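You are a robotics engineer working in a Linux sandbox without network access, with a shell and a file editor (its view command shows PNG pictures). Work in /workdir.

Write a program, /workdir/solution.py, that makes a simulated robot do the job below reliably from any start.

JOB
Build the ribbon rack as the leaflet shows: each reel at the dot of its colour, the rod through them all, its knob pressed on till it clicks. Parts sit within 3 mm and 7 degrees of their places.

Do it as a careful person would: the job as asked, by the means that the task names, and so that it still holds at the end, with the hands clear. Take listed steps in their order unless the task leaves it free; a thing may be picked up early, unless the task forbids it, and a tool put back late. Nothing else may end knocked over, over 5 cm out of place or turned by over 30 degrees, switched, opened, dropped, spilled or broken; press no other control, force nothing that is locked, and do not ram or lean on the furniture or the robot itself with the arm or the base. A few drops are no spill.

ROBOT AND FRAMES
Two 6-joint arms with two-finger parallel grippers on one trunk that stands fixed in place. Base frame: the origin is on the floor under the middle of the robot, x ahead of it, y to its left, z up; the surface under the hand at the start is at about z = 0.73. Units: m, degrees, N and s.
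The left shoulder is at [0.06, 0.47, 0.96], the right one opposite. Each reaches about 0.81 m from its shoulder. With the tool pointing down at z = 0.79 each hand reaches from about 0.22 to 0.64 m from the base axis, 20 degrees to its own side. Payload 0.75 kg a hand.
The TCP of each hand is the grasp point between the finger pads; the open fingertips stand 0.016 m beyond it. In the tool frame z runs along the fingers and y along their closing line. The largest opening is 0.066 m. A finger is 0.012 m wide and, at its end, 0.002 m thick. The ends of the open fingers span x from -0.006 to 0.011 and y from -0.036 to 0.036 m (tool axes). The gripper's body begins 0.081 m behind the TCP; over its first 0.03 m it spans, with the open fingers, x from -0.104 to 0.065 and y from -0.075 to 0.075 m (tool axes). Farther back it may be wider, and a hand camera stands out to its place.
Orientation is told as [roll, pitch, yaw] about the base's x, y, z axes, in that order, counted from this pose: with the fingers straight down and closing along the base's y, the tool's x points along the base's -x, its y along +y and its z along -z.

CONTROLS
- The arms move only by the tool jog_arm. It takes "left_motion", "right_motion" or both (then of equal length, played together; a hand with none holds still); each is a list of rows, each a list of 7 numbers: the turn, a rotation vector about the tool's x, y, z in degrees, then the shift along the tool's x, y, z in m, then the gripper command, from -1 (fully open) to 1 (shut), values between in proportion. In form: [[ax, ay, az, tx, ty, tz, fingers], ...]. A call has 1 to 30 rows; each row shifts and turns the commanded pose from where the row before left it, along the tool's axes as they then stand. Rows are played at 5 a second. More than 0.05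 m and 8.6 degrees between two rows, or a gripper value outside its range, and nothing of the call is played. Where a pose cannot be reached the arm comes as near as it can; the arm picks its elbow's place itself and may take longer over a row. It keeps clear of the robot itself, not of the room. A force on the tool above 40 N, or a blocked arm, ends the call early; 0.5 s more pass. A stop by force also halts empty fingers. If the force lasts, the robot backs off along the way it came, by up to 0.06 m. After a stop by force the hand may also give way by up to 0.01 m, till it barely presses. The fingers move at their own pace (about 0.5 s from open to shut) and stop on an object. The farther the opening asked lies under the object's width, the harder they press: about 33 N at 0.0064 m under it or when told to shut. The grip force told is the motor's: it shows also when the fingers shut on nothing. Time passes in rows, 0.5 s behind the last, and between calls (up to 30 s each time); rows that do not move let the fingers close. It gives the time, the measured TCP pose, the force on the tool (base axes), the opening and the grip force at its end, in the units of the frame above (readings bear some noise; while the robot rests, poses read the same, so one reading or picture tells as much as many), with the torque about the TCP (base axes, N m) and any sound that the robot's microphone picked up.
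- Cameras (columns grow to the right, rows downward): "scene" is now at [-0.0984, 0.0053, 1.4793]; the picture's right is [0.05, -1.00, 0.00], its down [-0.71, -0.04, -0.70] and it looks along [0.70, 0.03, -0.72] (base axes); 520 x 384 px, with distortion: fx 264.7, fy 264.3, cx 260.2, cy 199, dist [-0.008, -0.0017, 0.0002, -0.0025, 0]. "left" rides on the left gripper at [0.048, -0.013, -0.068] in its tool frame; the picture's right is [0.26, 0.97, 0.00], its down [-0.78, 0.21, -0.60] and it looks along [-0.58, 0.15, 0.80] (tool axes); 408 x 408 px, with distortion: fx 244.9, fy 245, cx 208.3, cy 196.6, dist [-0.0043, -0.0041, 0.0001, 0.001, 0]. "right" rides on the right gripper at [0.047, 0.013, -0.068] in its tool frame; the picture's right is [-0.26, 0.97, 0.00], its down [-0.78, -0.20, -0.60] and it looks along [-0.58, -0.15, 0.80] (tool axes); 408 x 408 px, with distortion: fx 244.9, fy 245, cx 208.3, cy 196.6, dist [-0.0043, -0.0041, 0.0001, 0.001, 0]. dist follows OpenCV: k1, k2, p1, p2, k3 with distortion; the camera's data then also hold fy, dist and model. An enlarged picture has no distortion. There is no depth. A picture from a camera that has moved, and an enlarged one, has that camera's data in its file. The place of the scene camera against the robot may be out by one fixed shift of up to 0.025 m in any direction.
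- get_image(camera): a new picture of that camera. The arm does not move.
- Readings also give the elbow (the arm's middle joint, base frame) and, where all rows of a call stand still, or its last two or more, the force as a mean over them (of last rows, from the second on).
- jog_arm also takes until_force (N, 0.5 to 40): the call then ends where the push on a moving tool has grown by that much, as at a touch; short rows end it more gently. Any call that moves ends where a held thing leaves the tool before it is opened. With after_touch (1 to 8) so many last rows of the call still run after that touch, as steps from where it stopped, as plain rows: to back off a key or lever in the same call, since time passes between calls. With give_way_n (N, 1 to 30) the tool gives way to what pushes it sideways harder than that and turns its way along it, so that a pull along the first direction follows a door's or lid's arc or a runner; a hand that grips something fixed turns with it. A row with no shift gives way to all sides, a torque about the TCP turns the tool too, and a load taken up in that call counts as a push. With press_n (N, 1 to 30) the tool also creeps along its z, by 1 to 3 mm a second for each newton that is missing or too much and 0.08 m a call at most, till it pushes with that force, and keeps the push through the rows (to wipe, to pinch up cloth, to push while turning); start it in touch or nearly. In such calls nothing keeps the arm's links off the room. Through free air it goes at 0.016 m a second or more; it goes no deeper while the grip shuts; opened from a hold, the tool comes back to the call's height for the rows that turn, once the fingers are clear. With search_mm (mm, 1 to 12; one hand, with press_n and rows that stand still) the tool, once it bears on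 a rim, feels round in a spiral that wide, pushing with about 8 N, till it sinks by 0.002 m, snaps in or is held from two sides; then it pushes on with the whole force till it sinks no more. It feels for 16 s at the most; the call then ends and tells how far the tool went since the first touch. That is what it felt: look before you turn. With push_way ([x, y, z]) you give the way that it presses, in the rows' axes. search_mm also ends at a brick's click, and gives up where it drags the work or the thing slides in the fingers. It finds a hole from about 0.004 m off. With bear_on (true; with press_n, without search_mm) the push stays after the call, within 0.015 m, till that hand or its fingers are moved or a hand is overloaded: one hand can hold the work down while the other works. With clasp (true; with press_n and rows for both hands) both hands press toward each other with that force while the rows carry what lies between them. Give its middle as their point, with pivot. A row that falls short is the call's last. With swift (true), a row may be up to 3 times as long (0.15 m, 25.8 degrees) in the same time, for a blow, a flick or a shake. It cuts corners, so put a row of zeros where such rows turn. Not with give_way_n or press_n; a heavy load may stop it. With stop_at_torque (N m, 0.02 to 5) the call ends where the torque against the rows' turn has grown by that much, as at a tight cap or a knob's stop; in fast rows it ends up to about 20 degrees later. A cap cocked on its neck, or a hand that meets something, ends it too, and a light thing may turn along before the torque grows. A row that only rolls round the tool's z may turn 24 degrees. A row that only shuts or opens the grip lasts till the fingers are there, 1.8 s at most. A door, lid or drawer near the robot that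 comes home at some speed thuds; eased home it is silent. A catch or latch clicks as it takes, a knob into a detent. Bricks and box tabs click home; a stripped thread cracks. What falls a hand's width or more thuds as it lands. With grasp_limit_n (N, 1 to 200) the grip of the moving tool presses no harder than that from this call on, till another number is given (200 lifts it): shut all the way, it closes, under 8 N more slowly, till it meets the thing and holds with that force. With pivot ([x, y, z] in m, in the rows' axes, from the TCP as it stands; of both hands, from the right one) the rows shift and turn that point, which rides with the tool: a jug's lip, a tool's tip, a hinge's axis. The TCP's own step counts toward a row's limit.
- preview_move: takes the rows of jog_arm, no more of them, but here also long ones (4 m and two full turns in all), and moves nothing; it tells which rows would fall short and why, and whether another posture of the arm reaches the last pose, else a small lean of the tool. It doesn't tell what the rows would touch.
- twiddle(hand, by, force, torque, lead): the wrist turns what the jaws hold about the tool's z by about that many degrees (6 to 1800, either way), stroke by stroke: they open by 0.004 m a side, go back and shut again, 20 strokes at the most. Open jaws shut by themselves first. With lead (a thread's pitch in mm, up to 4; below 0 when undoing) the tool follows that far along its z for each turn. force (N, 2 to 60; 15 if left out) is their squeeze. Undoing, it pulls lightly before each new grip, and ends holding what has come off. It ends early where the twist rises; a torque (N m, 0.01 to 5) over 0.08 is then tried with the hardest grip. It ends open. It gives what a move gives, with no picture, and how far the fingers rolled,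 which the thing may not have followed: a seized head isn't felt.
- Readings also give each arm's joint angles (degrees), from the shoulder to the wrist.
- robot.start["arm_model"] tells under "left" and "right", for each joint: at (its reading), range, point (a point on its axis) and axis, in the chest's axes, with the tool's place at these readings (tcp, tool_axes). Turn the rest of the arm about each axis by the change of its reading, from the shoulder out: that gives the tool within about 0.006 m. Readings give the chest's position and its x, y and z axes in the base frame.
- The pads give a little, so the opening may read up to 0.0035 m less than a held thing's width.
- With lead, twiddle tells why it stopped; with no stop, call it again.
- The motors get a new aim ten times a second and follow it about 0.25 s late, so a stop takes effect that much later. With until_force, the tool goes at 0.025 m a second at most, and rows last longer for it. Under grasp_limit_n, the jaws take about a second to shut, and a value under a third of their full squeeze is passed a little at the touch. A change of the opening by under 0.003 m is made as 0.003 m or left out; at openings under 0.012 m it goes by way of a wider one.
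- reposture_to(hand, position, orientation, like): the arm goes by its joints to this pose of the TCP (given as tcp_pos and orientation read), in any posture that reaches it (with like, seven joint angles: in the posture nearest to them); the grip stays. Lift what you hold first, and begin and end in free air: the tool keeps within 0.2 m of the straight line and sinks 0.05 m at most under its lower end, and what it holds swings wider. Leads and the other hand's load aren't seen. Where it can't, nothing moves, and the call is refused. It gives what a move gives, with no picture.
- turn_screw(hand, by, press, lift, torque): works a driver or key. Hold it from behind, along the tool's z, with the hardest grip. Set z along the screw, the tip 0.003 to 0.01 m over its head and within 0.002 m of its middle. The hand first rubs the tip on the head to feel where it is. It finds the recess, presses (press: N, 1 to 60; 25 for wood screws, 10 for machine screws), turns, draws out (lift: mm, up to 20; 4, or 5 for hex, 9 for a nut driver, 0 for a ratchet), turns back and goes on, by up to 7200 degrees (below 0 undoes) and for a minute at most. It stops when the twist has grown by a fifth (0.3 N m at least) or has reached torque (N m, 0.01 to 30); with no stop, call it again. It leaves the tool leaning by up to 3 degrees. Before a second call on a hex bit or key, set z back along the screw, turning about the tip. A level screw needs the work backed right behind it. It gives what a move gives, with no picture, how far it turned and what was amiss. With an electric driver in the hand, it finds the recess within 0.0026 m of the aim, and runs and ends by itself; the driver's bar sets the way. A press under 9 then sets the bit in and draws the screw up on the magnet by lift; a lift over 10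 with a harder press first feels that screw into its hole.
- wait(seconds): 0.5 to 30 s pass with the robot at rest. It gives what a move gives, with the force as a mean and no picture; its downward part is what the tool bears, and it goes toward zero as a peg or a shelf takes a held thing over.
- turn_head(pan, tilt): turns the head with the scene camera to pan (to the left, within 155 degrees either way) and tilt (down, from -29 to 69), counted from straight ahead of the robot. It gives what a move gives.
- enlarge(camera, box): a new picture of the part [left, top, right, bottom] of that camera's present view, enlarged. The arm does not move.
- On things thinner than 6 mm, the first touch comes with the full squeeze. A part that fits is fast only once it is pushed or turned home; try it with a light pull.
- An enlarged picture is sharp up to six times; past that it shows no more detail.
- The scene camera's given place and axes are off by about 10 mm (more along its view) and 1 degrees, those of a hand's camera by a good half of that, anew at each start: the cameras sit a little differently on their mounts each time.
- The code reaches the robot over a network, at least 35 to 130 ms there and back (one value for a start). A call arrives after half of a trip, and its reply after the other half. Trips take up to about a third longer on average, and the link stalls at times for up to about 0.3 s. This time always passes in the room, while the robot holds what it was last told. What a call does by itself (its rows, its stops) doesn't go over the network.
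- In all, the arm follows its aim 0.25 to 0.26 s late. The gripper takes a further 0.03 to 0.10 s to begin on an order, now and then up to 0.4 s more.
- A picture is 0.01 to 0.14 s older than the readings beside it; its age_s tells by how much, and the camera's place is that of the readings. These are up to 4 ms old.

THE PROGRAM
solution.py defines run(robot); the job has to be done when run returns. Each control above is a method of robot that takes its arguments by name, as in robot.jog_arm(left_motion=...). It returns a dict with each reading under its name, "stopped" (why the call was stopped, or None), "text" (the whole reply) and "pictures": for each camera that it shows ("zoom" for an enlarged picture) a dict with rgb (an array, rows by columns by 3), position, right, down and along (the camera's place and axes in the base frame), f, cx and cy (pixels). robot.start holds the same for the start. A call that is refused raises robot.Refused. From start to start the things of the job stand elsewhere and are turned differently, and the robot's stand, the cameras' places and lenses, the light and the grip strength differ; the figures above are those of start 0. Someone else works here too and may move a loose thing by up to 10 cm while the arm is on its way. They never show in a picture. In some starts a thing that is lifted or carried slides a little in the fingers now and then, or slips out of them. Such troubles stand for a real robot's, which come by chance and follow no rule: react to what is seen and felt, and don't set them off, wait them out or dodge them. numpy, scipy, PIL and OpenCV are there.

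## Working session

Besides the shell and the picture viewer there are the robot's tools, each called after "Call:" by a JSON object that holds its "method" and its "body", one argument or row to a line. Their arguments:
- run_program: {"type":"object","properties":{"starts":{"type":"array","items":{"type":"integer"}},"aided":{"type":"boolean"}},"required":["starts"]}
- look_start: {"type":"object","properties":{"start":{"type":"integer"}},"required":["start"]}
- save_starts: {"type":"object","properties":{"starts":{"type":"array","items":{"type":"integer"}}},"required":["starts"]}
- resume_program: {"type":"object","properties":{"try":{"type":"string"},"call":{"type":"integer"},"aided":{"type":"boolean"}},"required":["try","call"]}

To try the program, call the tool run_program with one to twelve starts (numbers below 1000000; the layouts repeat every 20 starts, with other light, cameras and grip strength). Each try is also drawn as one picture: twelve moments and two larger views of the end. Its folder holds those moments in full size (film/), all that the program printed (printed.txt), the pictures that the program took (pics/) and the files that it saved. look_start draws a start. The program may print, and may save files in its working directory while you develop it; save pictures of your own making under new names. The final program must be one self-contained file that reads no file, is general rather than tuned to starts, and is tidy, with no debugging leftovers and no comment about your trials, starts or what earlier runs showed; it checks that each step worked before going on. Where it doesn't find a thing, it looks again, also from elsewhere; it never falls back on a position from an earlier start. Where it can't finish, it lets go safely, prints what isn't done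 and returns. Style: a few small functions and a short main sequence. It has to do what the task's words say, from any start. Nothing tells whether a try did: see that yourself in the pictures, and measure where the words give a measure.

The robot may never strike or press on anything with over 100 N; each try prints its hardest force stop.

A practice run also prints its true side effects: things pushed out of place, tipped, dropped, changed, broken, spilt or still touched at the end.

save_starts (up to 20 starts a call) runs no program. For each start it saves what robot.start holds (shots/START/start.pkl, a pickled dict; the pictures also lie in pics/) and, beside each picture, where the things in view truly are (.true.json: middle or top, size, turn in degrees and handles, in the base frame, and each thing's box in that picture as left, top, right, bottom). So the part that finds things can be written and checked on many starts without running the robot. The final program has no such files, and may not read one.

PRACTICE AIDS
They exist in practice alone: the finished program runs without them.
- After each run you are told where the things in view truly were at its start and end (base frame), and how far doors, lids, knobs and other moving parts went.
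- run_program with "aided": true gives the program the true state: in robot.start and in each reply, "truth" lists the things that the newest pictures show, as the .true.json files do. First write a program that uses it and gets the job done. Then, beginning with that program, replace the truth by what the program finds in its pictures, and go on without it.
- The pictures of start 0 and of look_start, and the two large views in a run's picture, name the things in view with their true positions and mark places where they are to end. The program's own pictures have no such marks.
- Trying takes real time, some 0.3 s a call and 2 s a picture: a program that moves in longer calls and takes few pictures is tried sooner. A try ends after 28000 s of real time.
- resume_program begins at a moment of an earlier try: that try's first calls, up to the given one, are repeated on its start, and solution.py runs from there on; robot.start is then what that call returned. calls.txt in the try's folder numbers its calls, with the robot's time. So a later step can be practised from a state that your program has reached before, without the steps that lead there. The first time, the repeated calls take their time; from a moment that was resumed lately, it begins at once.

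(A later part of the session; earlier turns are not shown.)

```bash
cd /workdir && cat src/e_arm.py src/f_eyes.py
```

```text
# ---------------------------------------------------------------- the arms

UPPER_ARM, FOREARM, WRIST = np.array([60.0, 0, 300]), 300.0, 200.0
EASY_SPAN, FULL_OPENING = 585.0, 66.0
JOINT_LOW, JOINT_HIGH = np.array([-170, -98, 28, -168, 16, -168]), np.array([170, 66, 168, 168, 120, 168])
DEAD_BAND = np.array([0.28, 0.7, 0.4, 0.1, 0.1, 0.15])
STIFFNESS = np.array([1.42, 8.0, 6.5, 0.8, 1.6, 0.8])


def links(side, q):
    """The frames of the six joints and of the tool; side is 1 for the left arm and -1 for the right."""
    frames = [pose((60, 470 * side, 960), (0, 0, -side * q[0]))]
    for at, axis, angle in (((0, 0, 0), Y, q[1]), (UPPER_ARM, Y, q[2]), (FOREARM * Z, -side * Z, q[3]),
                            ((0, 0, 0), Y, q[4]), ((0, 0, 0), -side * Z, q[5]), (WRIST * Z, Z, 0)):
        frames.append(frames[-1] @ pose(at, axis * angle))
    return frames


def joints_for(side, T):
    """Joint angles for one or many tool poses, and the distance from the shoulder to the wrist."""
    wrist = T[..., :3, 3] - WRIST * T[..., :3, 2] - (60, 470 * side, 960)
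    upper, span = np.linalg.norm(UPPER_ARM), np.linalg.norm(wrist, axis=-1)
    bend = np.arccos(np.clip((span ** 2 - upper ** 2 - FOREARM ** 2) / (2 * upper * FOREARM), -1, 1))
    lean = np.arctan2(np.hypot(wrist[..., 0], wrist[..., 1]), wrist[..., 2])
    lean -= np.arctan2(FOREARM * np.sin(bend), upper + FOREARM * np.cos(bend))
    offset, swing = np.arctan2(UPPER_ARM[0], UPPER_ARM[2]), np.arctan2(wrist[..., 1], wrist[..., 0])
    R = Rotation.from_euler('yz', np.stack([lean + bend, swing], -1).reshape(-1, 2)).inv().as_matrix()
    R = R.reshape(T.shape[:-2] + (3, 3)) @ T[..., :3, :3]
    roll, spin = np.arctan2(R[..., 1, 2], R[..., 0, 2]), np.arctan2(R[..., 2, 1], -R[..., 2, 0])
    pitch = np.arccos(np.clip(R[..., 2, 2], -1, 1))
    return np.degrees(np.stack([-side * swing, lean - offset, bend + offset, -side * roll, pitch, -side * spin], -1)), span


def jacobian(side, q):
    """Shift and turn of the tool, in its own frame, for a degree of each joint."""
    frames = links(side, q)
    back = inverse(frames[-1])
    columns = []
    for frame, axis in zip(frames, (-side * Z, Y, Y, -side * Z, Y, -side * Z)):
        local = back @ frame
        way = local[:3, :3] @ axis
        columns.append(np.r_[np.radians(np.cross(local[:3, 3], way)), way])
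    return np.array(columns).T


def read_pose(reply, name):
    T = np.eye(4)
    T[:3, :3] = Rotation.from_euler('xyz', reply[name + '_orientation'], degrees=True).as_matrix()
    T[:3, 3] = np.array(reply[name + '_tcp_pos']) * 1000
    return T @ FINGERS_DOWN


def went_wrong(reply):
    return bool(reply['stopped']) or 'out of reach' in reply['text']


def jog(aims, **manner):
    """Plays rows of joint angles on one arm or both, and notices when a hand loses what it holds."""
    first = next(iter(aims))
    try:
        reply = first.robot.jog_arm(**{arm.name + '_motion': arm.rows(rows) for arm, rows in aims.items()}, **manner)
    except first.robot.Refused as refusal:
        raise Stuck(f'a move was refused ({refusal})') from None
    for arm in first, first.mate:
        arm.take_reading(reply)
        if arm in aims:
            arm.aim = arm.q.copy() if went_wrong(reply) else np.array(aims[arm][-1])
    for arm in first, first.mate:
        if arm.held and (arm.opening < 2.5 or f'{arm.name} hand): the held thing left' in str(reply['stopped'])):
            lost, arm.held = arm.held, None
            raise Missing(lost)
    return reply


class Arm:
    """One arm. `hand` is where the hand truly is, from the readings and what the pictures have taught."""

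    def __init__(self, robot, name, side, reading):
        self.robot, self.name, self.side = robot, name, side
        self.hand = Body('hand', palm_shape())
        self.fingers = finger_pair(FULL_OPENING, self.hand)
        self.bodies = [self.hand] + self.fingers
        self.grasp, self.held, self.way, self.mate = Body('grasp', (), self.hand), None, None, None
        self.camera = Camera(robot, name, self.hand, read_pose(reading, name))
        self.limbs = [Body('limb', [box((-35, reach), (-35, 35), (-30, 330), 'unknown', 30)]) for reach in (95, 40)]
        self.errors = np.zeros(10)
        self.doubt = np.diag([1, 1, 1, 2, 2, 3, 20, 20, 3, 1.5]) ** 2
        self.rest, self.seen_at = np.zeros(6), np.eye(4)
        self.width, self.setbacks = FULL_OPENING, []
        self.take_reading(reading)
        self.aim = self.q.copy()

    @property
    def stand(self):
        return pose(self.errors[6:9], self.errors[9] * Z)

    def joints(self, T):
        """The readings at which the hand would truly be at T."""
        return joints_for(self.side, inverse(self.stand) @ T)[0] - self.errors[:6]

    def tool(self, q):
        return self.stand @ links(self.side, q + self.errors[:6])[-1]

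    def strain(self, T):
        """Costs for many hand poses, which grow toward the joints' limits and near poses where the hand got stuck."""
        q = self.joints(T)
        room = np.minimum(q - JOINT_LOW, JOINT_HIGH - q)
        costs = np.where(room.min(-1) > 0, (3 * np.exp(-room / (10, 10, 14, 10, 12, 10))).sum(-1), np.inf)
        for near in (inverse(setback) @ T for setback in self.setbacks):
            costs += 4 * (np.linalg.norm(near[:, :3, 3], axis=1) < 95) * (np.trace(near, axis1=1, axis2=2) > 3.8)
        return costs

    def within_reach(self, T):
        """The pose, drawn toward the shoulder if the arm would be nearly stretched there, and within the joints' limits."""
        wrist = backed(T, WRIST)[:3, 3] - carry(self.stand, (60, 470 * self.side, 960))
        T = pose(unit(wrist) * min(0, EASY_SPAN - np.linalg.norm(wrist))) @ T
        return self.tool(np.clip(self.joints(T), JOINT_LOW, JOINT_HIGH))

    def take_reading(self, reply):
        self.q = joints_for(self.side, read_pose(reply, self.name))[0]
        self.opening = reply[self.name + '_opening'] * 1000
        for finger, s in zip(self.fingers, (-1, 1)):
            finger.local = pose(s * self.opening / 2 * Y)
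        self.reckon()

    def reckon(self):
        T = self.tool(self.q)
        distance, angle = apart(self.seen_at, T)
        rest = self.rest * np.exp(-(distance / 80) ** 2 - (angle / 25) ** 2)
        self.hand.local = T @ pose(rest[:3], rest[3:])
        for limb, frame in zip(self.limbs, links(self.side, self.q + self.errors[:6])[1:3]):
            limb.local = self.stand @ frame

    def error_terms(self):
        T = self.hand.local
        back = T[:3, :3].T
        stand = np.block([[back, (back @ np.radians(np.cross(Z, T[:3, 3])))[:, None]], [np.zeros((3, 3)), back[:, 2:]]])
        return np.c_[jacobian(self.side, self.q), stand]

    def spread(self):
        terms = self.error_terms()
        return np.sqrt(np.diag(terms @ self.doubt @ terms.T)) + (1.5, 1.5, 1.5, 0.5, 0.5, 0.5)

    def learn(self, covariance):
        """Takes the hand's pose, just fitted to a picture, into the model of the readings' errors."""
        terms = self.error_terms()
        noise = 4 * covariance + np.diag([1, 1, 1, 0.08, 0.08, 0.08])
        gain = self.doubt @ terms.T @ np.linalg.inv(terms @ self.doubt @ terms.T + noise)
        self.errors += gain @ twist(inverse(self.tool(self.q)) @ self.hand.local)
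        self.doubt -= gain @ terms @ self.doubt
        self.seen_at = self.tool(self.q)
        self.rest = twist(inverse(self.seen_at) @ self.hand.local)

    def rows(self, aims):
        poses = [links(self.side, q)[-1] for q in [self.aim, *aims]]
        steps = [twist(inverse(a) @ b) for a, b in zip(poses, poses[1:])]
        return [[*map(float, np.r_[s[3:], s[:3] / 1000]), 1 - 2 * float(self.width) / FULL_OPENING] for s in steps]

    def in_steps(self, aims):
        """The aims with more between them where a step is longer than a row may be."""
        out = [self.aim]
        for q in aims:
            before = out[-1]
            n = int(max(np.array(apart(links(self.side, before)[-1], links(self.side, q)[-1])) / (42, 7.5))) + 1
            out += [before + (q - before) * k / n for k in range(1, n + 1)]
        return out[1:]

    def play(self, aims):
        """Commands these joint angles, one row each; returns the reply."""
        aims = self.in_steps(aims)
        for first in range(0, len(aims), 30):
            part = aims[first:first + 30]
            reply = jog({self: part})
            if went_wrong(reply):
                break
        return reply

    def lead(self, path):
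        """The path with each joint commanded ahead by its dead band."""
        aims, lead = [], self.aim - self.q
        for before, q in zip([self.q, *path], path):
            lead = np.clip(np.clip(lead, -DEAD_BAND, DEAD_BAND) + 6 * (q - before), -DEAD_BAND, DEAD_BAND)
            aims.append(q + lead)
        return np.array(aims)

    def follow(self, path):
        """Moves through these joint angles in free air, and learns from where the joints come to rest."""
        start, aims = self.q, self.lead(path)
        reply = self.play(aims)
        if not went_wrong(reply):
            self.aim = self.aim - np.clip(path[-1] - self.q, -0.5, 0.5) * (np.abs(self.q - start) > 0.15) * 0.6
            self.aim = self.q + np.clip(self.aim - self.q, -3, 3)
        return reply

    def bend(self, force, point):
        """How far the joints must be commanded on to push with this force at this point."""
        back = inverse(self.hand.local)
        push, lever = back[:3, :3] @ force, carry(back, point)
        J = jacobian(self.side, self.q)
        return (np.degrees(push @ J[:3]) + np.cross(lever, push) @ J[3:]) / 1000 / STIFFNESS

    def press(self, stations, point):
        """Goes through (pose, force, rows) stations, pushing at `point` with each station's force."""
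        path, bends, here, bend = [], [], self.hand.local, np.zeros(6)
        for T, force, n in stations:
            after = self.bend(force, point)
            path += [between(here, T, k / n) for k in range(1, n + 1)]
            bends += [bend + (after - bend) * k / n for k in range(1, n + 1)]
            here, bend = T, after
        return self.play(self.lead(self.joints(np.array(path)) + self.q - self.joints(self.hand.local)) + bends)

    def settle(self, T, near=0.8, tries=6):
        """Steps to T till the readings agree with it; returns the distance left."""
        for _ in range(tries):
            if max(apart(self.hand.local, T)) < near:
                break
            self.glide(T, 6)
        return apart(self.hand.local, T)[0]

    def line(self, T, step):
        """Joint angles along the straight way to T, about `step` apart."""
        here = self.hand.local
        distance, angle = apart(here, T)
        n = int(max(distance / step, angle / min(5, step / 2))) + 2
        return self.joints(np.array([between(here, T, k / n) for k in range(1, n + 1)])) + self.q - self.joints(here)

    def glide(self, T, step=10):
        return self.follow(self.line(T, step))

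    def arc(self, start, end):
        """Joint angles along the joints' own way between two postures, easing in and out."""
        distance, angle = apart(self.tool(start), self.tool(end))
        n = int(max(distance / 22, angle / 5, np.abs(end - start).max() / 6)) + 2
        return start + np.outer(0.5 - 0.5 * np.cos(np.arange(1, n + 1) * np.pi / n), end - start)

    def set_fingers(self, width):
        self.width = width
        return self.play([self.aim] * 2)


# ---------------------------------------------------------------- looking

TRUNK = Body('trunk', [box((-200, 165), (-560, 560), (700, 835), 'unknown', 500)])

# How far a body may have shifted and turned along its own axes since it was last seen.
RESTING, SLIDING = [1.5, 1.5, 1.5, 1, 1, 1], [1.5, 1.5, 0, 0, 0, 0.7]
IN_HAND, STEADY = [1.5, 0.4, 1.5, 1, 2, 1], [0.5, 0.5, 0.5, 0.1, 0.1, 0.1]


class Bench:
    """The robot, the kit and what is known of where everything is."""

    def __init__(self, robot):
        self.kit = Kit()
        reading = robot.wait(seconds=0.5)
        self.left, self.right = self.arms = Arm(robot, 'left', 1, reading), Arm(robot, 'right', -1, reading)
        self.left.mate, self.right.mate = self.right, self.left
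        self.head = Camera(robot, 'scene')
        self.views, self.lost = [], []

    @property
    def things(self):
        return [thing for thing in self.kit.things if thing not in self.lost]

    @property
    def bodies(self):
        return [self.kit.table] + self.things + [body for arm in self.arms for body in arm.bodies + arm.limbs]

    def surroundings(self, *but):
        return Bulk([body for body in [TRUNK, self.kit.table] + self.things if body not in but])

    def find_mat(self):
        """Sweeps the head's picture for the mat; returns whether its edges bear the pose out."""
        kit, view = self.kit, self.head.view()
        fixed = [kit.mat, kit.holders]
        around = pose((400, 0, MAT_HEIGHT)) @ variations((160, 10), (200, 10), 0, 0, 0, (8, 4))
        sweep(view, [kit.table] + fixed, fixed, kit.mat, around, 4)
        free = {kit.mat: [20, 20, 0, 0, 0, 3], self.head: [3, 3, 10, 1, 1, 1]}
        return Fit([view], [kit.table] + kit.things, free, fixed, (7, 4, 3)).agreement()[0] > 0.4

    def find_base(self):
        """Sweeps a closer picture for the base; returns whether its edges bear the pose out."""
        base, before = self.kit.base, self.kit.base.local
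        rack = [thing for thing in self.things if thing.rides_on(base)]
        view = self.head.close_view(base.world[:3, 3], 650)
        Fit([view], self.bodies, {self.head: [1, 1, 1, 0.2, 0.2, 0.2]}, [self.kit.mat, self.kit.holders], (7, 4, 3))
        for shifts, turns, width in ((120, 5), (36, 4), 4), ((12, 1.5), (6, 1), 2.5):
            sweep(view, self.bodies, rack, base, base.local @ variations(shifts, shifts, 0, 0, 0, turns), width)
        share, total = Fit([view], self.bodies, {base: [5, 5, 0, 0, 0, 3]}, rack, (7, 4, 3)).agreement(base)
        if share < 0.65 or total < 40:
            base.local = before
        return base.local is not before

    def calibrate(self, arm, shots):
        """Finds how the hand's camera sits from (view, fingers) pairs; returns whether the last two bear it out."""
        walls = [box((-900, 900), (-900, 900), (300, 310), 'white', 500), box((-310, -300), (-900, 900), (-900, 900), 'white', 500)]
        backdrop, camera = [Body('backdrop', walls, arm.hand)], arm.camera
        shifted, tries = variations((18, 2), (18, 2), (18, 2), 0, 0, 0) @ camera.given, []
        for (view, fingers), width in product(shots, (9, 5)):
            camera.local = camera.given
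            sweep(view, fingers + backdrop, fingers, camera, shifted, width)
            Fit([view], fingers + backdrop, {camera: [6, 6, 6, 0.5, 0.5, 0.5]}, fingers)
            tries.append((sum(sweep(v, f + backdrop, f, camera, camera.local[None], 2) for v, f in shots), camera.local))
        camera.local = max(tries, key=lambda t: t[0])[1]
        fits = [Fit([v], f + backdrop, {camera: [1, 1, 1, 0.2, 0.2, 0.2]}, f, (3,)) for v, f in shots[-2:]]
        return all(fit.agreement()[0] > 0.8 for fit in fits)

    def look(self, arm, free={}, closely=()):
        """Fits the hand and the free things to a new picture and to close views, given as (camera, point, width)."""
        view, spread = arm.camera.view(), arm.spread()
        if spread[3:].max() > 1.5:
            turns = arm.camera.local @ variations(0, 0, 0, (10, 1), (10, 1), (6, 2)) @ inverse(arm.camera.local)
            sweep(view, self.bodies, self.things, arm.hand, arm.hand.local @ turns, 5)
        self.views = [view] + [camera.close_view(point, width) for camera, point, width in closely]
        carriers = {arm.hand: spread, **{camera.parent or camera: STEADY for camera, _, _ in closely}}
        Fit(self.views, self.bodies, carriers, [thing for thing in self.things if thing is not arm.held], (12, 7))
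        carriers[arm.hand] = np.minimum(spread, 2)
        fit = Fit(self.views, self.bodies, {**carriers, **free}, self.things, (7, 4, 3))
        for body in free:
            fit = self.regain(fit, {**carriers, **free}, body, arm.held if body is arm.grasp else body)
        if fit.agreement()[0] > 0.5:
            arm.learn(fit.covariance[:6, :6])
        else:
            arm.reckon()
        return fit

    def regain(self, fit, free, body, thing):
        """Sweeps for a thing that fits badly and may have slid, where it rests or in the fingers; returns the best fit."""
        share, total = fit.agreement(thing)
        if share > 0.45 or total < 20:
            return fit
        if body is thing:
            at = pose(carry(body.local, body.middle))
            slides = at @ variations((15, 1.5), (15, 1.5), 0, 0, 0, (12, 1.5)) @ inverse(at) @ body.local
        else:
            slides = variations((12, 1.5), 0, (12, 1.5), 0, (30, 2), 0) @ body.local
        before = [b.local for b in free]
        tries = [(max(share + 0.2, 0.5), fit, before)]
        for view in self.views:
            sweep(view, self.bodies, [thing], body, slides, 3)
            fit = Fit(self.views, self.bodies, free, self.things, (7, 4, 3))
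            share, found = fit.agreement(thing)
            tries.append((share * min(1, 1.5 * found / total), fit, [b.local for b in free]))
            restore(free, before)
        _, fit, best = max(tries, key=lambda t: t[0])
        restore(free, best)
        return fit

    def check(self, arm, free, closely=()):
        """Looks, and raises Missing if the base or another of the free things is not there."""
        before = [body.local for body in free]
        fit = self.look(arm, free, closely)
        for thing in self.things:
            if thing in free and fit.denies(thing):
                restore(free, before)
                raise Missing(thing)
        return fit


def restore(bodies, locals_):
    for body, local in zip(bodies, locals_):
        body.local = local


def sunk(poses, points):
    """How far these points, at each of these poses in the mat's frame, would lie under the mat or the table beside it."""
    at = points @ np.swapaxes(poses[..., :3, :3], -1, -2) + poses[..., None, :3, 3]
    beside = (np.abs(at[..., :2]) > (163, 438)).any(-1)
    return np.maximum(0, (-at[..., 2] - MAT_THICKNESS * beside).max(-1))


def likely_poses(part, skin, sightings, guesses):
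    """The poses of a part that the sightings bear out best, from the guesses, from random hints and from their turnings."""
    to_middle, back = pose(part.middle), pose(-part.middle)
    faces = poses_from(np.c_[np.zeros((24, 3)), Rotation.create_group('O').as_rotvec(degrees=True)])

    def support(poses, points):
        depth = sunk(inverse(part.parent.world) @ poses, skin[:60, :3])
        return sum(sighting.support(skin[:points], poses) for sighting in sightings) - np.maximum(depth - 4, 0) / 10

    def climb(poses):
        for scale in np.geomspace(6, 0.5, 14):
            steps = RANDOM.normal(size=(len(poses), 24, 6)) * (RANDOM.random((len(poses), 24, 6)) < 0.6)
            steps[:, 0] = 0
            steps *= scale * np.r_[1, 1, 1, np.full(3, 130 / part.size)]
            tries = poses[:, None] @ to_middle @ poses_from(steps.reshape(-1, 6)).reshape(-1, 24, 4, 4) @ back
            scores = support(tries.reshape(-1, 4, 4), int(150 + 150 / scale)).reshape(-1, 24)
            poses = tries[np.arange(len(poses)), scores.argmax(1)]
        return poses[np.argsort(-support(poses, 2000))]

    yaws = poses_from(np.outer(RANDOM.uniform(0, 360, 4000), np.eye(6)[5]))
    leans = poses_from(np.outer(np.maximum(RANDOM.uniform(-45, 45, 4000), 0), np.eye(6)[3]))
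    seeds = np.vstack([sighting.hints(skin, yaws @ leans @ faces[RANDOM.integers(24, size=4000)]) for sighting in sightings])
    poses = climb(np.vstack([guesses, distinct(part, seeds[np.argsort(-support(seeds, 60))[:600]], 40)]))
    for _ in range(2):
        turnings = distinct(part, poses, 2)[:, None] @ to_middle @ faces @ back
        poses = climb(distinct(part, np.vstack([poses[:12], *turnings]), 40))
    return distinct(part, climb(poses[:12]), 6)


def distinct(part, poses, most):
    """The first of these poses, leaving out those that look like an earlier one."""
    kept = poses[:1]
    for T in poses[1:]:
        misses = (np.linalg.inv(kept) @ T)[:, None] @ part.turns
        alike = (np.trace(misses, axis1=2, axis2=3) > 3.9) & (np.linalg.norm(misses[..., :3, 3], axis=2) < 10)
        if not alike.any():
            kept = np.vstack([kept, [T]])
        if len(kept) == most:
            break
    return kept


def best_fit(bench, part, skin, sightings, poses):
    """Fits the part's edges from each of these poses and keeps the best; returns how sure that is, from 0 to 1."""
    bulk, others, tries = Bulk([part], part.world), bench.surroundings(part), []
    for T in poses:
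        part.local = inverse(part.parent.world) @ T
        for reaches in (12, 7), (7, 4, 3):
            fit = Fit(bench.views, bench.bodies + [part], {part: [4, 4, 4, 10, 10, 10]}, [part], reaches)
        share, total = fit.agreement(faint=True)
        sunk_or_afloat = max(0, sunk(part.local, part.corners) - 1, bulk.gap(part.world, others, 30) - 4)
        sureness = share * total / (total + 30) - sunk_or_afloat / 10
        support = sum(sighting.support(skin, part.world[None])[0] for sighting in sightings[-6:])
        tries.append((sureness + support / 4, sureness * (support > 0.3), part.local))
    _, sureness, part.local = max(tries, key=lambda t: t[0])
    part.local = raised(part.local, sunk(part.local, part.corners))
    return sureness
```

```bash
cd /workdir && cat t53.py t57.py t58.py; cat exp/debug.py; cat drop.sh
```

```text
from dev import *
import time
from multiprocessing import Pool
mats=pickle.load(open('mats.pkl','rb'))
def one(n):
    rev=n in (1,3,19)
    b=Bench(Fake(n)); kit=b.kit; kit.mat.local=mats[n][0]; kit.base.local=pose((56,8*np.sign(mats[n][1][1,3]),0)); t=time.time()
    reels=[kit.reels[k] for k in (4,0,5,2,3,1)]
    out='%d mat %s: '%(n,twist(kit.mat.local)[[0,1,5]].round(0)); tr=Bulk([TRUNK])
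    for step in sum(leaflet(kit,reels[::-1] if rev else reels,rev),[]):
        part=step.part; out+=' '+part.name[:3]
        for _ in range(5):
            stops=[p for p in step.stops if not any(q.sits(p,8,180) for q in kit.parts if q is not part)]
            try: w=plan(b,part,step.goal,stops)
            except Stuck: out+='XXXX'; break
            H=part.world@w.turn@w.grip.pose; f,p=hand_bulks(w.grip.opening)
            g=min(min(x.gap(T,tr,30) for x in (f,p)) for T in (H,w.landing))
            out+='%s%.0f%s%s'%(w.arm.name[0].upper(),w.cost,'m'*(w.place.parent is kit.mat),'(T%.0f)'%g if g<22 else '')
            part.parent,part.local=w.place.parent,w.place.local
            if part.sits(step.goal): break
    return out+' %.0fs'%(time.time()-t)
with Pool(4) as p:
    for o in p.imap(one,range(20)): print(o,flush=True)
"""plans for drops.pkl"""
from t56 import *
import time
def setup(d):
    b,steps,step=scene(d['n'],d['idx']); part=step.part; kit=b.kit
    part.parent,part.local=kit.mat,d['local']
    if (np.abs(carry(part.within(kit.base), part.middle)[:2]) < (62, 125)).all(): part.ride_on(kit.base)
    return b,steps,step
def test(d):
    b,steps,step=setup(d); part=step.part; kit=b.kit; t=time.time(); R=part.within(kit.base)
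    legs='%d n%d #%d %s at %s up %s: '%(d['seed'],d['n'],d['idx'],part.name,carry(R,part.middle).round(0),R[2,:3].round(1))
    for _ in range(6):
        if part.sits(step.goal): break
        stops=[p for p in step.stops if not any(q.sits(p,8,180) for q in kit.parts if q is not part)]
        try: w=plan(b,part,step.goal,stops)
        except Stuck: legs+='XXXX'; break
        legs+='%.0f%s a%d>%s | '%(w.cost,w.arm.name[0],w.grip.across,w.place.parent.name[0])
        part.parent,part.local=w.place.parent,w.place.local
    return legs+'%.0fs'%(time.time()-t)
if __name__=='__main__':
    D=pickle.load(open('drops.pkl','rb'))
    if len(sys.argv)>1: D=[D[int(a)] for a in sys.argv[1:]]
    with Pool(2) as p:
        for o in p.imap(test,D): print(o.replace('. ',' ').replace('.]',']'),flush=True)
from t57 import *
D=pickle.load(open('drops.pkl','rb'))
d=D[int(sys.argv[1])] if sys.argv[1]!='55' else None
if d: b,steps,step=setup(d)
else:
    b,steps,step=scene(15,0); step.part.parent=b.kit.base; step.part.local=pose((47.8,118.9,37.6),(89,3.7,-13.9))
part=step.part; others=b.surroundings(part)
print(twist(part.within(b.kit.base)),carry(part.world,part.middle))
for arm in b.arms:
  for n,g in enumerate([*part.grips,*part.spare]):
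    P=part.world@part.turns@g.pose; c=np.where(P[:,2,2]<-.2,arm.strain(P),np.inf); f,p=hand_bulks(g.opening)
    ok=np.flatnonzero(c<np.inf)
    if len(ok):
        r=[(min(p.gap(P[k],others),2.5*(f.gap(P[k],others,5)+6)),p.gap(P[k],others),f.gap(P[k],others,5),c[k],np.degrees(np.arccos(-P[k,2,2]*.9999))) for k in ok]
        print(arm.name[0],n,'across',g.across,'best',np.array(max(r)[1:]).round(1))
print(len(clearings(b,part)))
try: w=plan(b,part,step.goal,step.stops); print(w.cost,w.arm.name,twist(w.place.local))
except Stuck as e: print(e)

# ---- debugging wrappers (practice only)
import sys,time,pickle,traceback
PICS=[0]; STATES=open('states.pkl','wb'); JOGS=open('jogs.pkl','wb'); LAST=[None]; FINDS=open('finds.pkl','wb')
def every(b): return [b.kit.table]+b.kit.things+[x for a in b.arms for x in a.bodies+a.limbs]+[b.head]+[x for a in b.arms for x in (a.camera,a.grasp)]
np.set_printoptions(precision=1,suppress=True,linewidth=220,floatmode='fixed')
SHOT=[0]; CALLS=[0]; LOGF=open('log.txt','w'); T0=time.time()
def log(*a): print(*a,file=LOGF,flush=True)
def shot(name,fit,sc=1.25):
    ims=[]
    for m in fit.marks:
        v=m.view; k=sc*408/max(v.size)
        im=cv2.resize(v.rgb.clip(0,255).astype(np.uint8),None,fx=k,fy=k,interpolation=cv2.INTER_CUBIC)
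        px=v.project(m.in_camera()); ok=(m.weight>0.1)&(np.abs(m.misses())<1.2)
        for p,g in zip(px,ok): cv2.circle(im,tuple(np.round(((p+0.5)*k-0.5)*16).astype(int)),13,(0,255,0) if g else (255,0,255),-1,cv2.LINE_AA,4)
        ims.append(cv2.copyMakeBorder(im,0,max(0,510-im.shape[0]),0,0,0)[:510])
    if ims: cv2.imwrite('s%03d_%s.jpg'%(SHOT[0],name),np.hstack(ims)[...,::-1],[cv2.IMWRITE_JPEG_QUALITY,85])
class Counting:
    def __init__(s,r): s.r=r; s.start=r.start; s.Refused=r.Refused
    def __getattr__(s,n):
        def f(**k):
            CALLS[0]+=1; r=getattr(s.r,n)(**k)
            PICS[0]+=len(r.get('pictures',()))
            if r.get('truth'): LAST[0]=r['truth']
            extra=[l for l in r['text'].split('\n') if n in('jog_arm','wait') and not l.startswith(('t:','left_','right_','chest','head','stops so far','left joints','right joints'))and 'joints allow' not in l]
            if extra and any(e.strip() for e in extra): log('   TEXT',CALLS[0],' | '.join(extra)[:300])
            return r
        return f
_jog=jog
def jog(aims,**kw):
    before={a.name:(a.q.copy(),a.aim.copy()) for a in aims}
    r=_jog(aims,**kw); who=[sys._getframe(k).f_code.co_name for k in range(1,6) ]
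    pickle.dump(dict(c=CALLS[0],t=r['t'],who=who,arms={a.name:dict(q0=before[a.name][0],aim0=before[a.name][1],rows=np.array(v),q=a.q.copy(),mate=a.mate.q.copy(),force=r[a.name+'_wrist_force'],held=a.held and a.held.name,opening=a.opening) for a,v in aims.items()}),JOGS); JOGS.flush()
    if len(aims)==2: log('   both c%d'%CALLS[0],r['left_wrist_force'],r['right_wrist_force'],r.get('heard'),r['stopped'])
    return r
_look=Bench.look
def look(self,arm,free={},*a,**k):
    before={b:b.local.copy() for b in [arm.hand,*free]}
    E=every(self); pre=[b.local.copy() for b in E]; pic=PICS[0]; spread=arm.spread()
    fit=_look(self,arm,free,*a,**k)
    pickle.dump(dict(n=SHOT[0]+1,pic=pic,arm=arm.name,pre=pre,post=[b.local.copy() for b in E],parent=[E.index(b.parent) if b.parent else -1 for b in E],spread=spread,lost=[E.index(b) for b in self.lost],
        errors=[x.errors.copy() for x in self.arms],free={E.index(b):v for b,v in free.items()},cams=[v.camera.name for v in self.views],paints=[[s.paint for s in b.solids] for b in E],held=[E.index(x.held) if x.held else -1 for x in self.arms]),STATES); STATES.flush()
    SHOT[0]+=1; fr=sys._getframe(1); job=None
    while fr.f_code.co_name in('look','check'):
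        if isinstance(fr.f_locals.get('self'),Delivery): job=fr.f_locals['self']
        fr=fr.f_back
    who=fr.f_code.co_name
    s='  s%03d c%d %s %s %.2f'%(SHOT[0],CALLS[0],who,arm.name[0],fit.agreement()[0])
    for b,T in before.items():
        t=twist(inverse(T)@b.local); shown=arm.held if b is arm.grasp else b
        s+=' | %s %.1f/%.1f'%(b.name,np.linalg.norm(t[:3]),np.linalg.norm(t[3:]))
        if b is not arm.hand and shown is not None: s+=' (%.2f %d)'%fit.agreement(shown)
    if job: s+=' miss %s'%np.r_[job.miss(),job.part.miss(job.place)[3:]]
    log(s); shot(who,fit); return fit
Bench.look=look
def traced(name,say,owner=None):
    f=getattr(owner,name) if owner else globals()[name]
    def g(*a,**k):
        try: r=f(*a,**k)
        except (Stuck,Missing) as e:
            log('!!',name,'c%d %ds'%(CALLS[0],time.time()-T0),type(e).__name__,e); raise
        s=say(r,*a)
        if s is not None: log(name,'c%d %ds'%(CALLS[0],time.time()-T0),s)
        return r
    if owner: setattr(owner,name,g)
    else: globals()[name]=g
def where(p): return '%s %s'%(p.parent.name,twist(p.local))
traced('plan',lambda w,b,p,*a:'%s cost %.1f'%(p.name,w.cost)+' %s tilt %d across %d at %s -> %s'%(w.arm.name,np.degrees(np.arccos(-w.grip.pose[2,2])),w.grip.across,w.grip.pose[:3,3],where(w.place)))
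traced('grasp',lambda r,b,p,w:'%s open %.1f grip err %s'%(p.name,w.arm.opening,twist(inverse(p.world@w.turn@w.grip.pose)@w.arm.hand.world)))
traced('put',lambda r,b,a,pl:'%s base %s'%([(p.name,p.miss(pl)) for p in b.kit.parts if p.sits(pl,10,30)],twist(b.kit.base.local)[[0,1,5]]))
traced('colour_costs',lambda r,b,spots,m:' '.join('%s%.2f/%.2f'%(PAINT_NAMES[COLOURS[c[COLOURS].argmin()]][:2],c[COLOURS].min(),c[WOOD]) for c in r))
traced('match_reels',lambda r,b:'%s %s'%([b.kit.reels.index(x) for x in r[0]],r[1]))
traced('draw_base',lambda r,b:None)
traced('find_base',lambda r,b:'%s %s'%(r,twist(b.kit.base.local)[[0,1,5]]),Bench)
traced('find_mat',lambda r,b:'%s %s'%(r,twist(b.kit.mat.local)[[0,1,5]]),Bench)
traced('calibrate',lambda r,b,a,v:'%s %s'%(r,a.camera.local[:3,3]),Bench)
traced('inspect',lambda r,*a:'ok')
traced('set_aside',lambda r,*a:'ok')
traced('locate_part',lambda r,b,p:'%s %s world middle %s'%(p.name,where(p),carry(p.world,p.middle)))
traced('work',lambda r,*a:'ok')
def truth(name):
    return [(t.get('name'),t.get('middle'),t.get('turn')) for t in LAST[0] or () if name in str(t.get('name'))]
_confirm=best_fit
def best_fit(bench,part,skin,sightings,poses):
    r=_confirm(bench,part,skin,sightings,poses); T=part.local
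    fit=Fit(bench.views,bench.bodies+[part],{part:[.01]*6},[part],(3,)); part.local=T
    SHOT[0]+=1; shot('confirm',fit); log('  s%03d confirm %ds %.2f (%.2f %d) %s'%(SHOT[0],time.time()-T0,r,*fit.agreement(),where(part)),carry(part.world,part.middle)); pickle.dump(dict(n=SHOT[0],truth=LAST[0],part=every(bench).index(part),ok=r,local=part.local),FINDS); FINDS.flush(); return r
_run=run
def run(robot):
    try: _run(Counting(robot))
    except Exception: log(traceback.format_exc()); raise
    log('END c%d %ds'%(CALLS[0],time.time()-T0))
#!/bin/sh
# usage: drop.sh seed "do list" ["drop list"]
cd /workdir; (cat src/z_main.py; echo "SEED=$1; DO=[$2]; DROPS=[${3:-$2}]"; cat exp/drop.py) > /tmp/u.py; sed -i 's/< 24:/< 12:/' /tmp/u.py; ./d.sh /tmp/u.py
```

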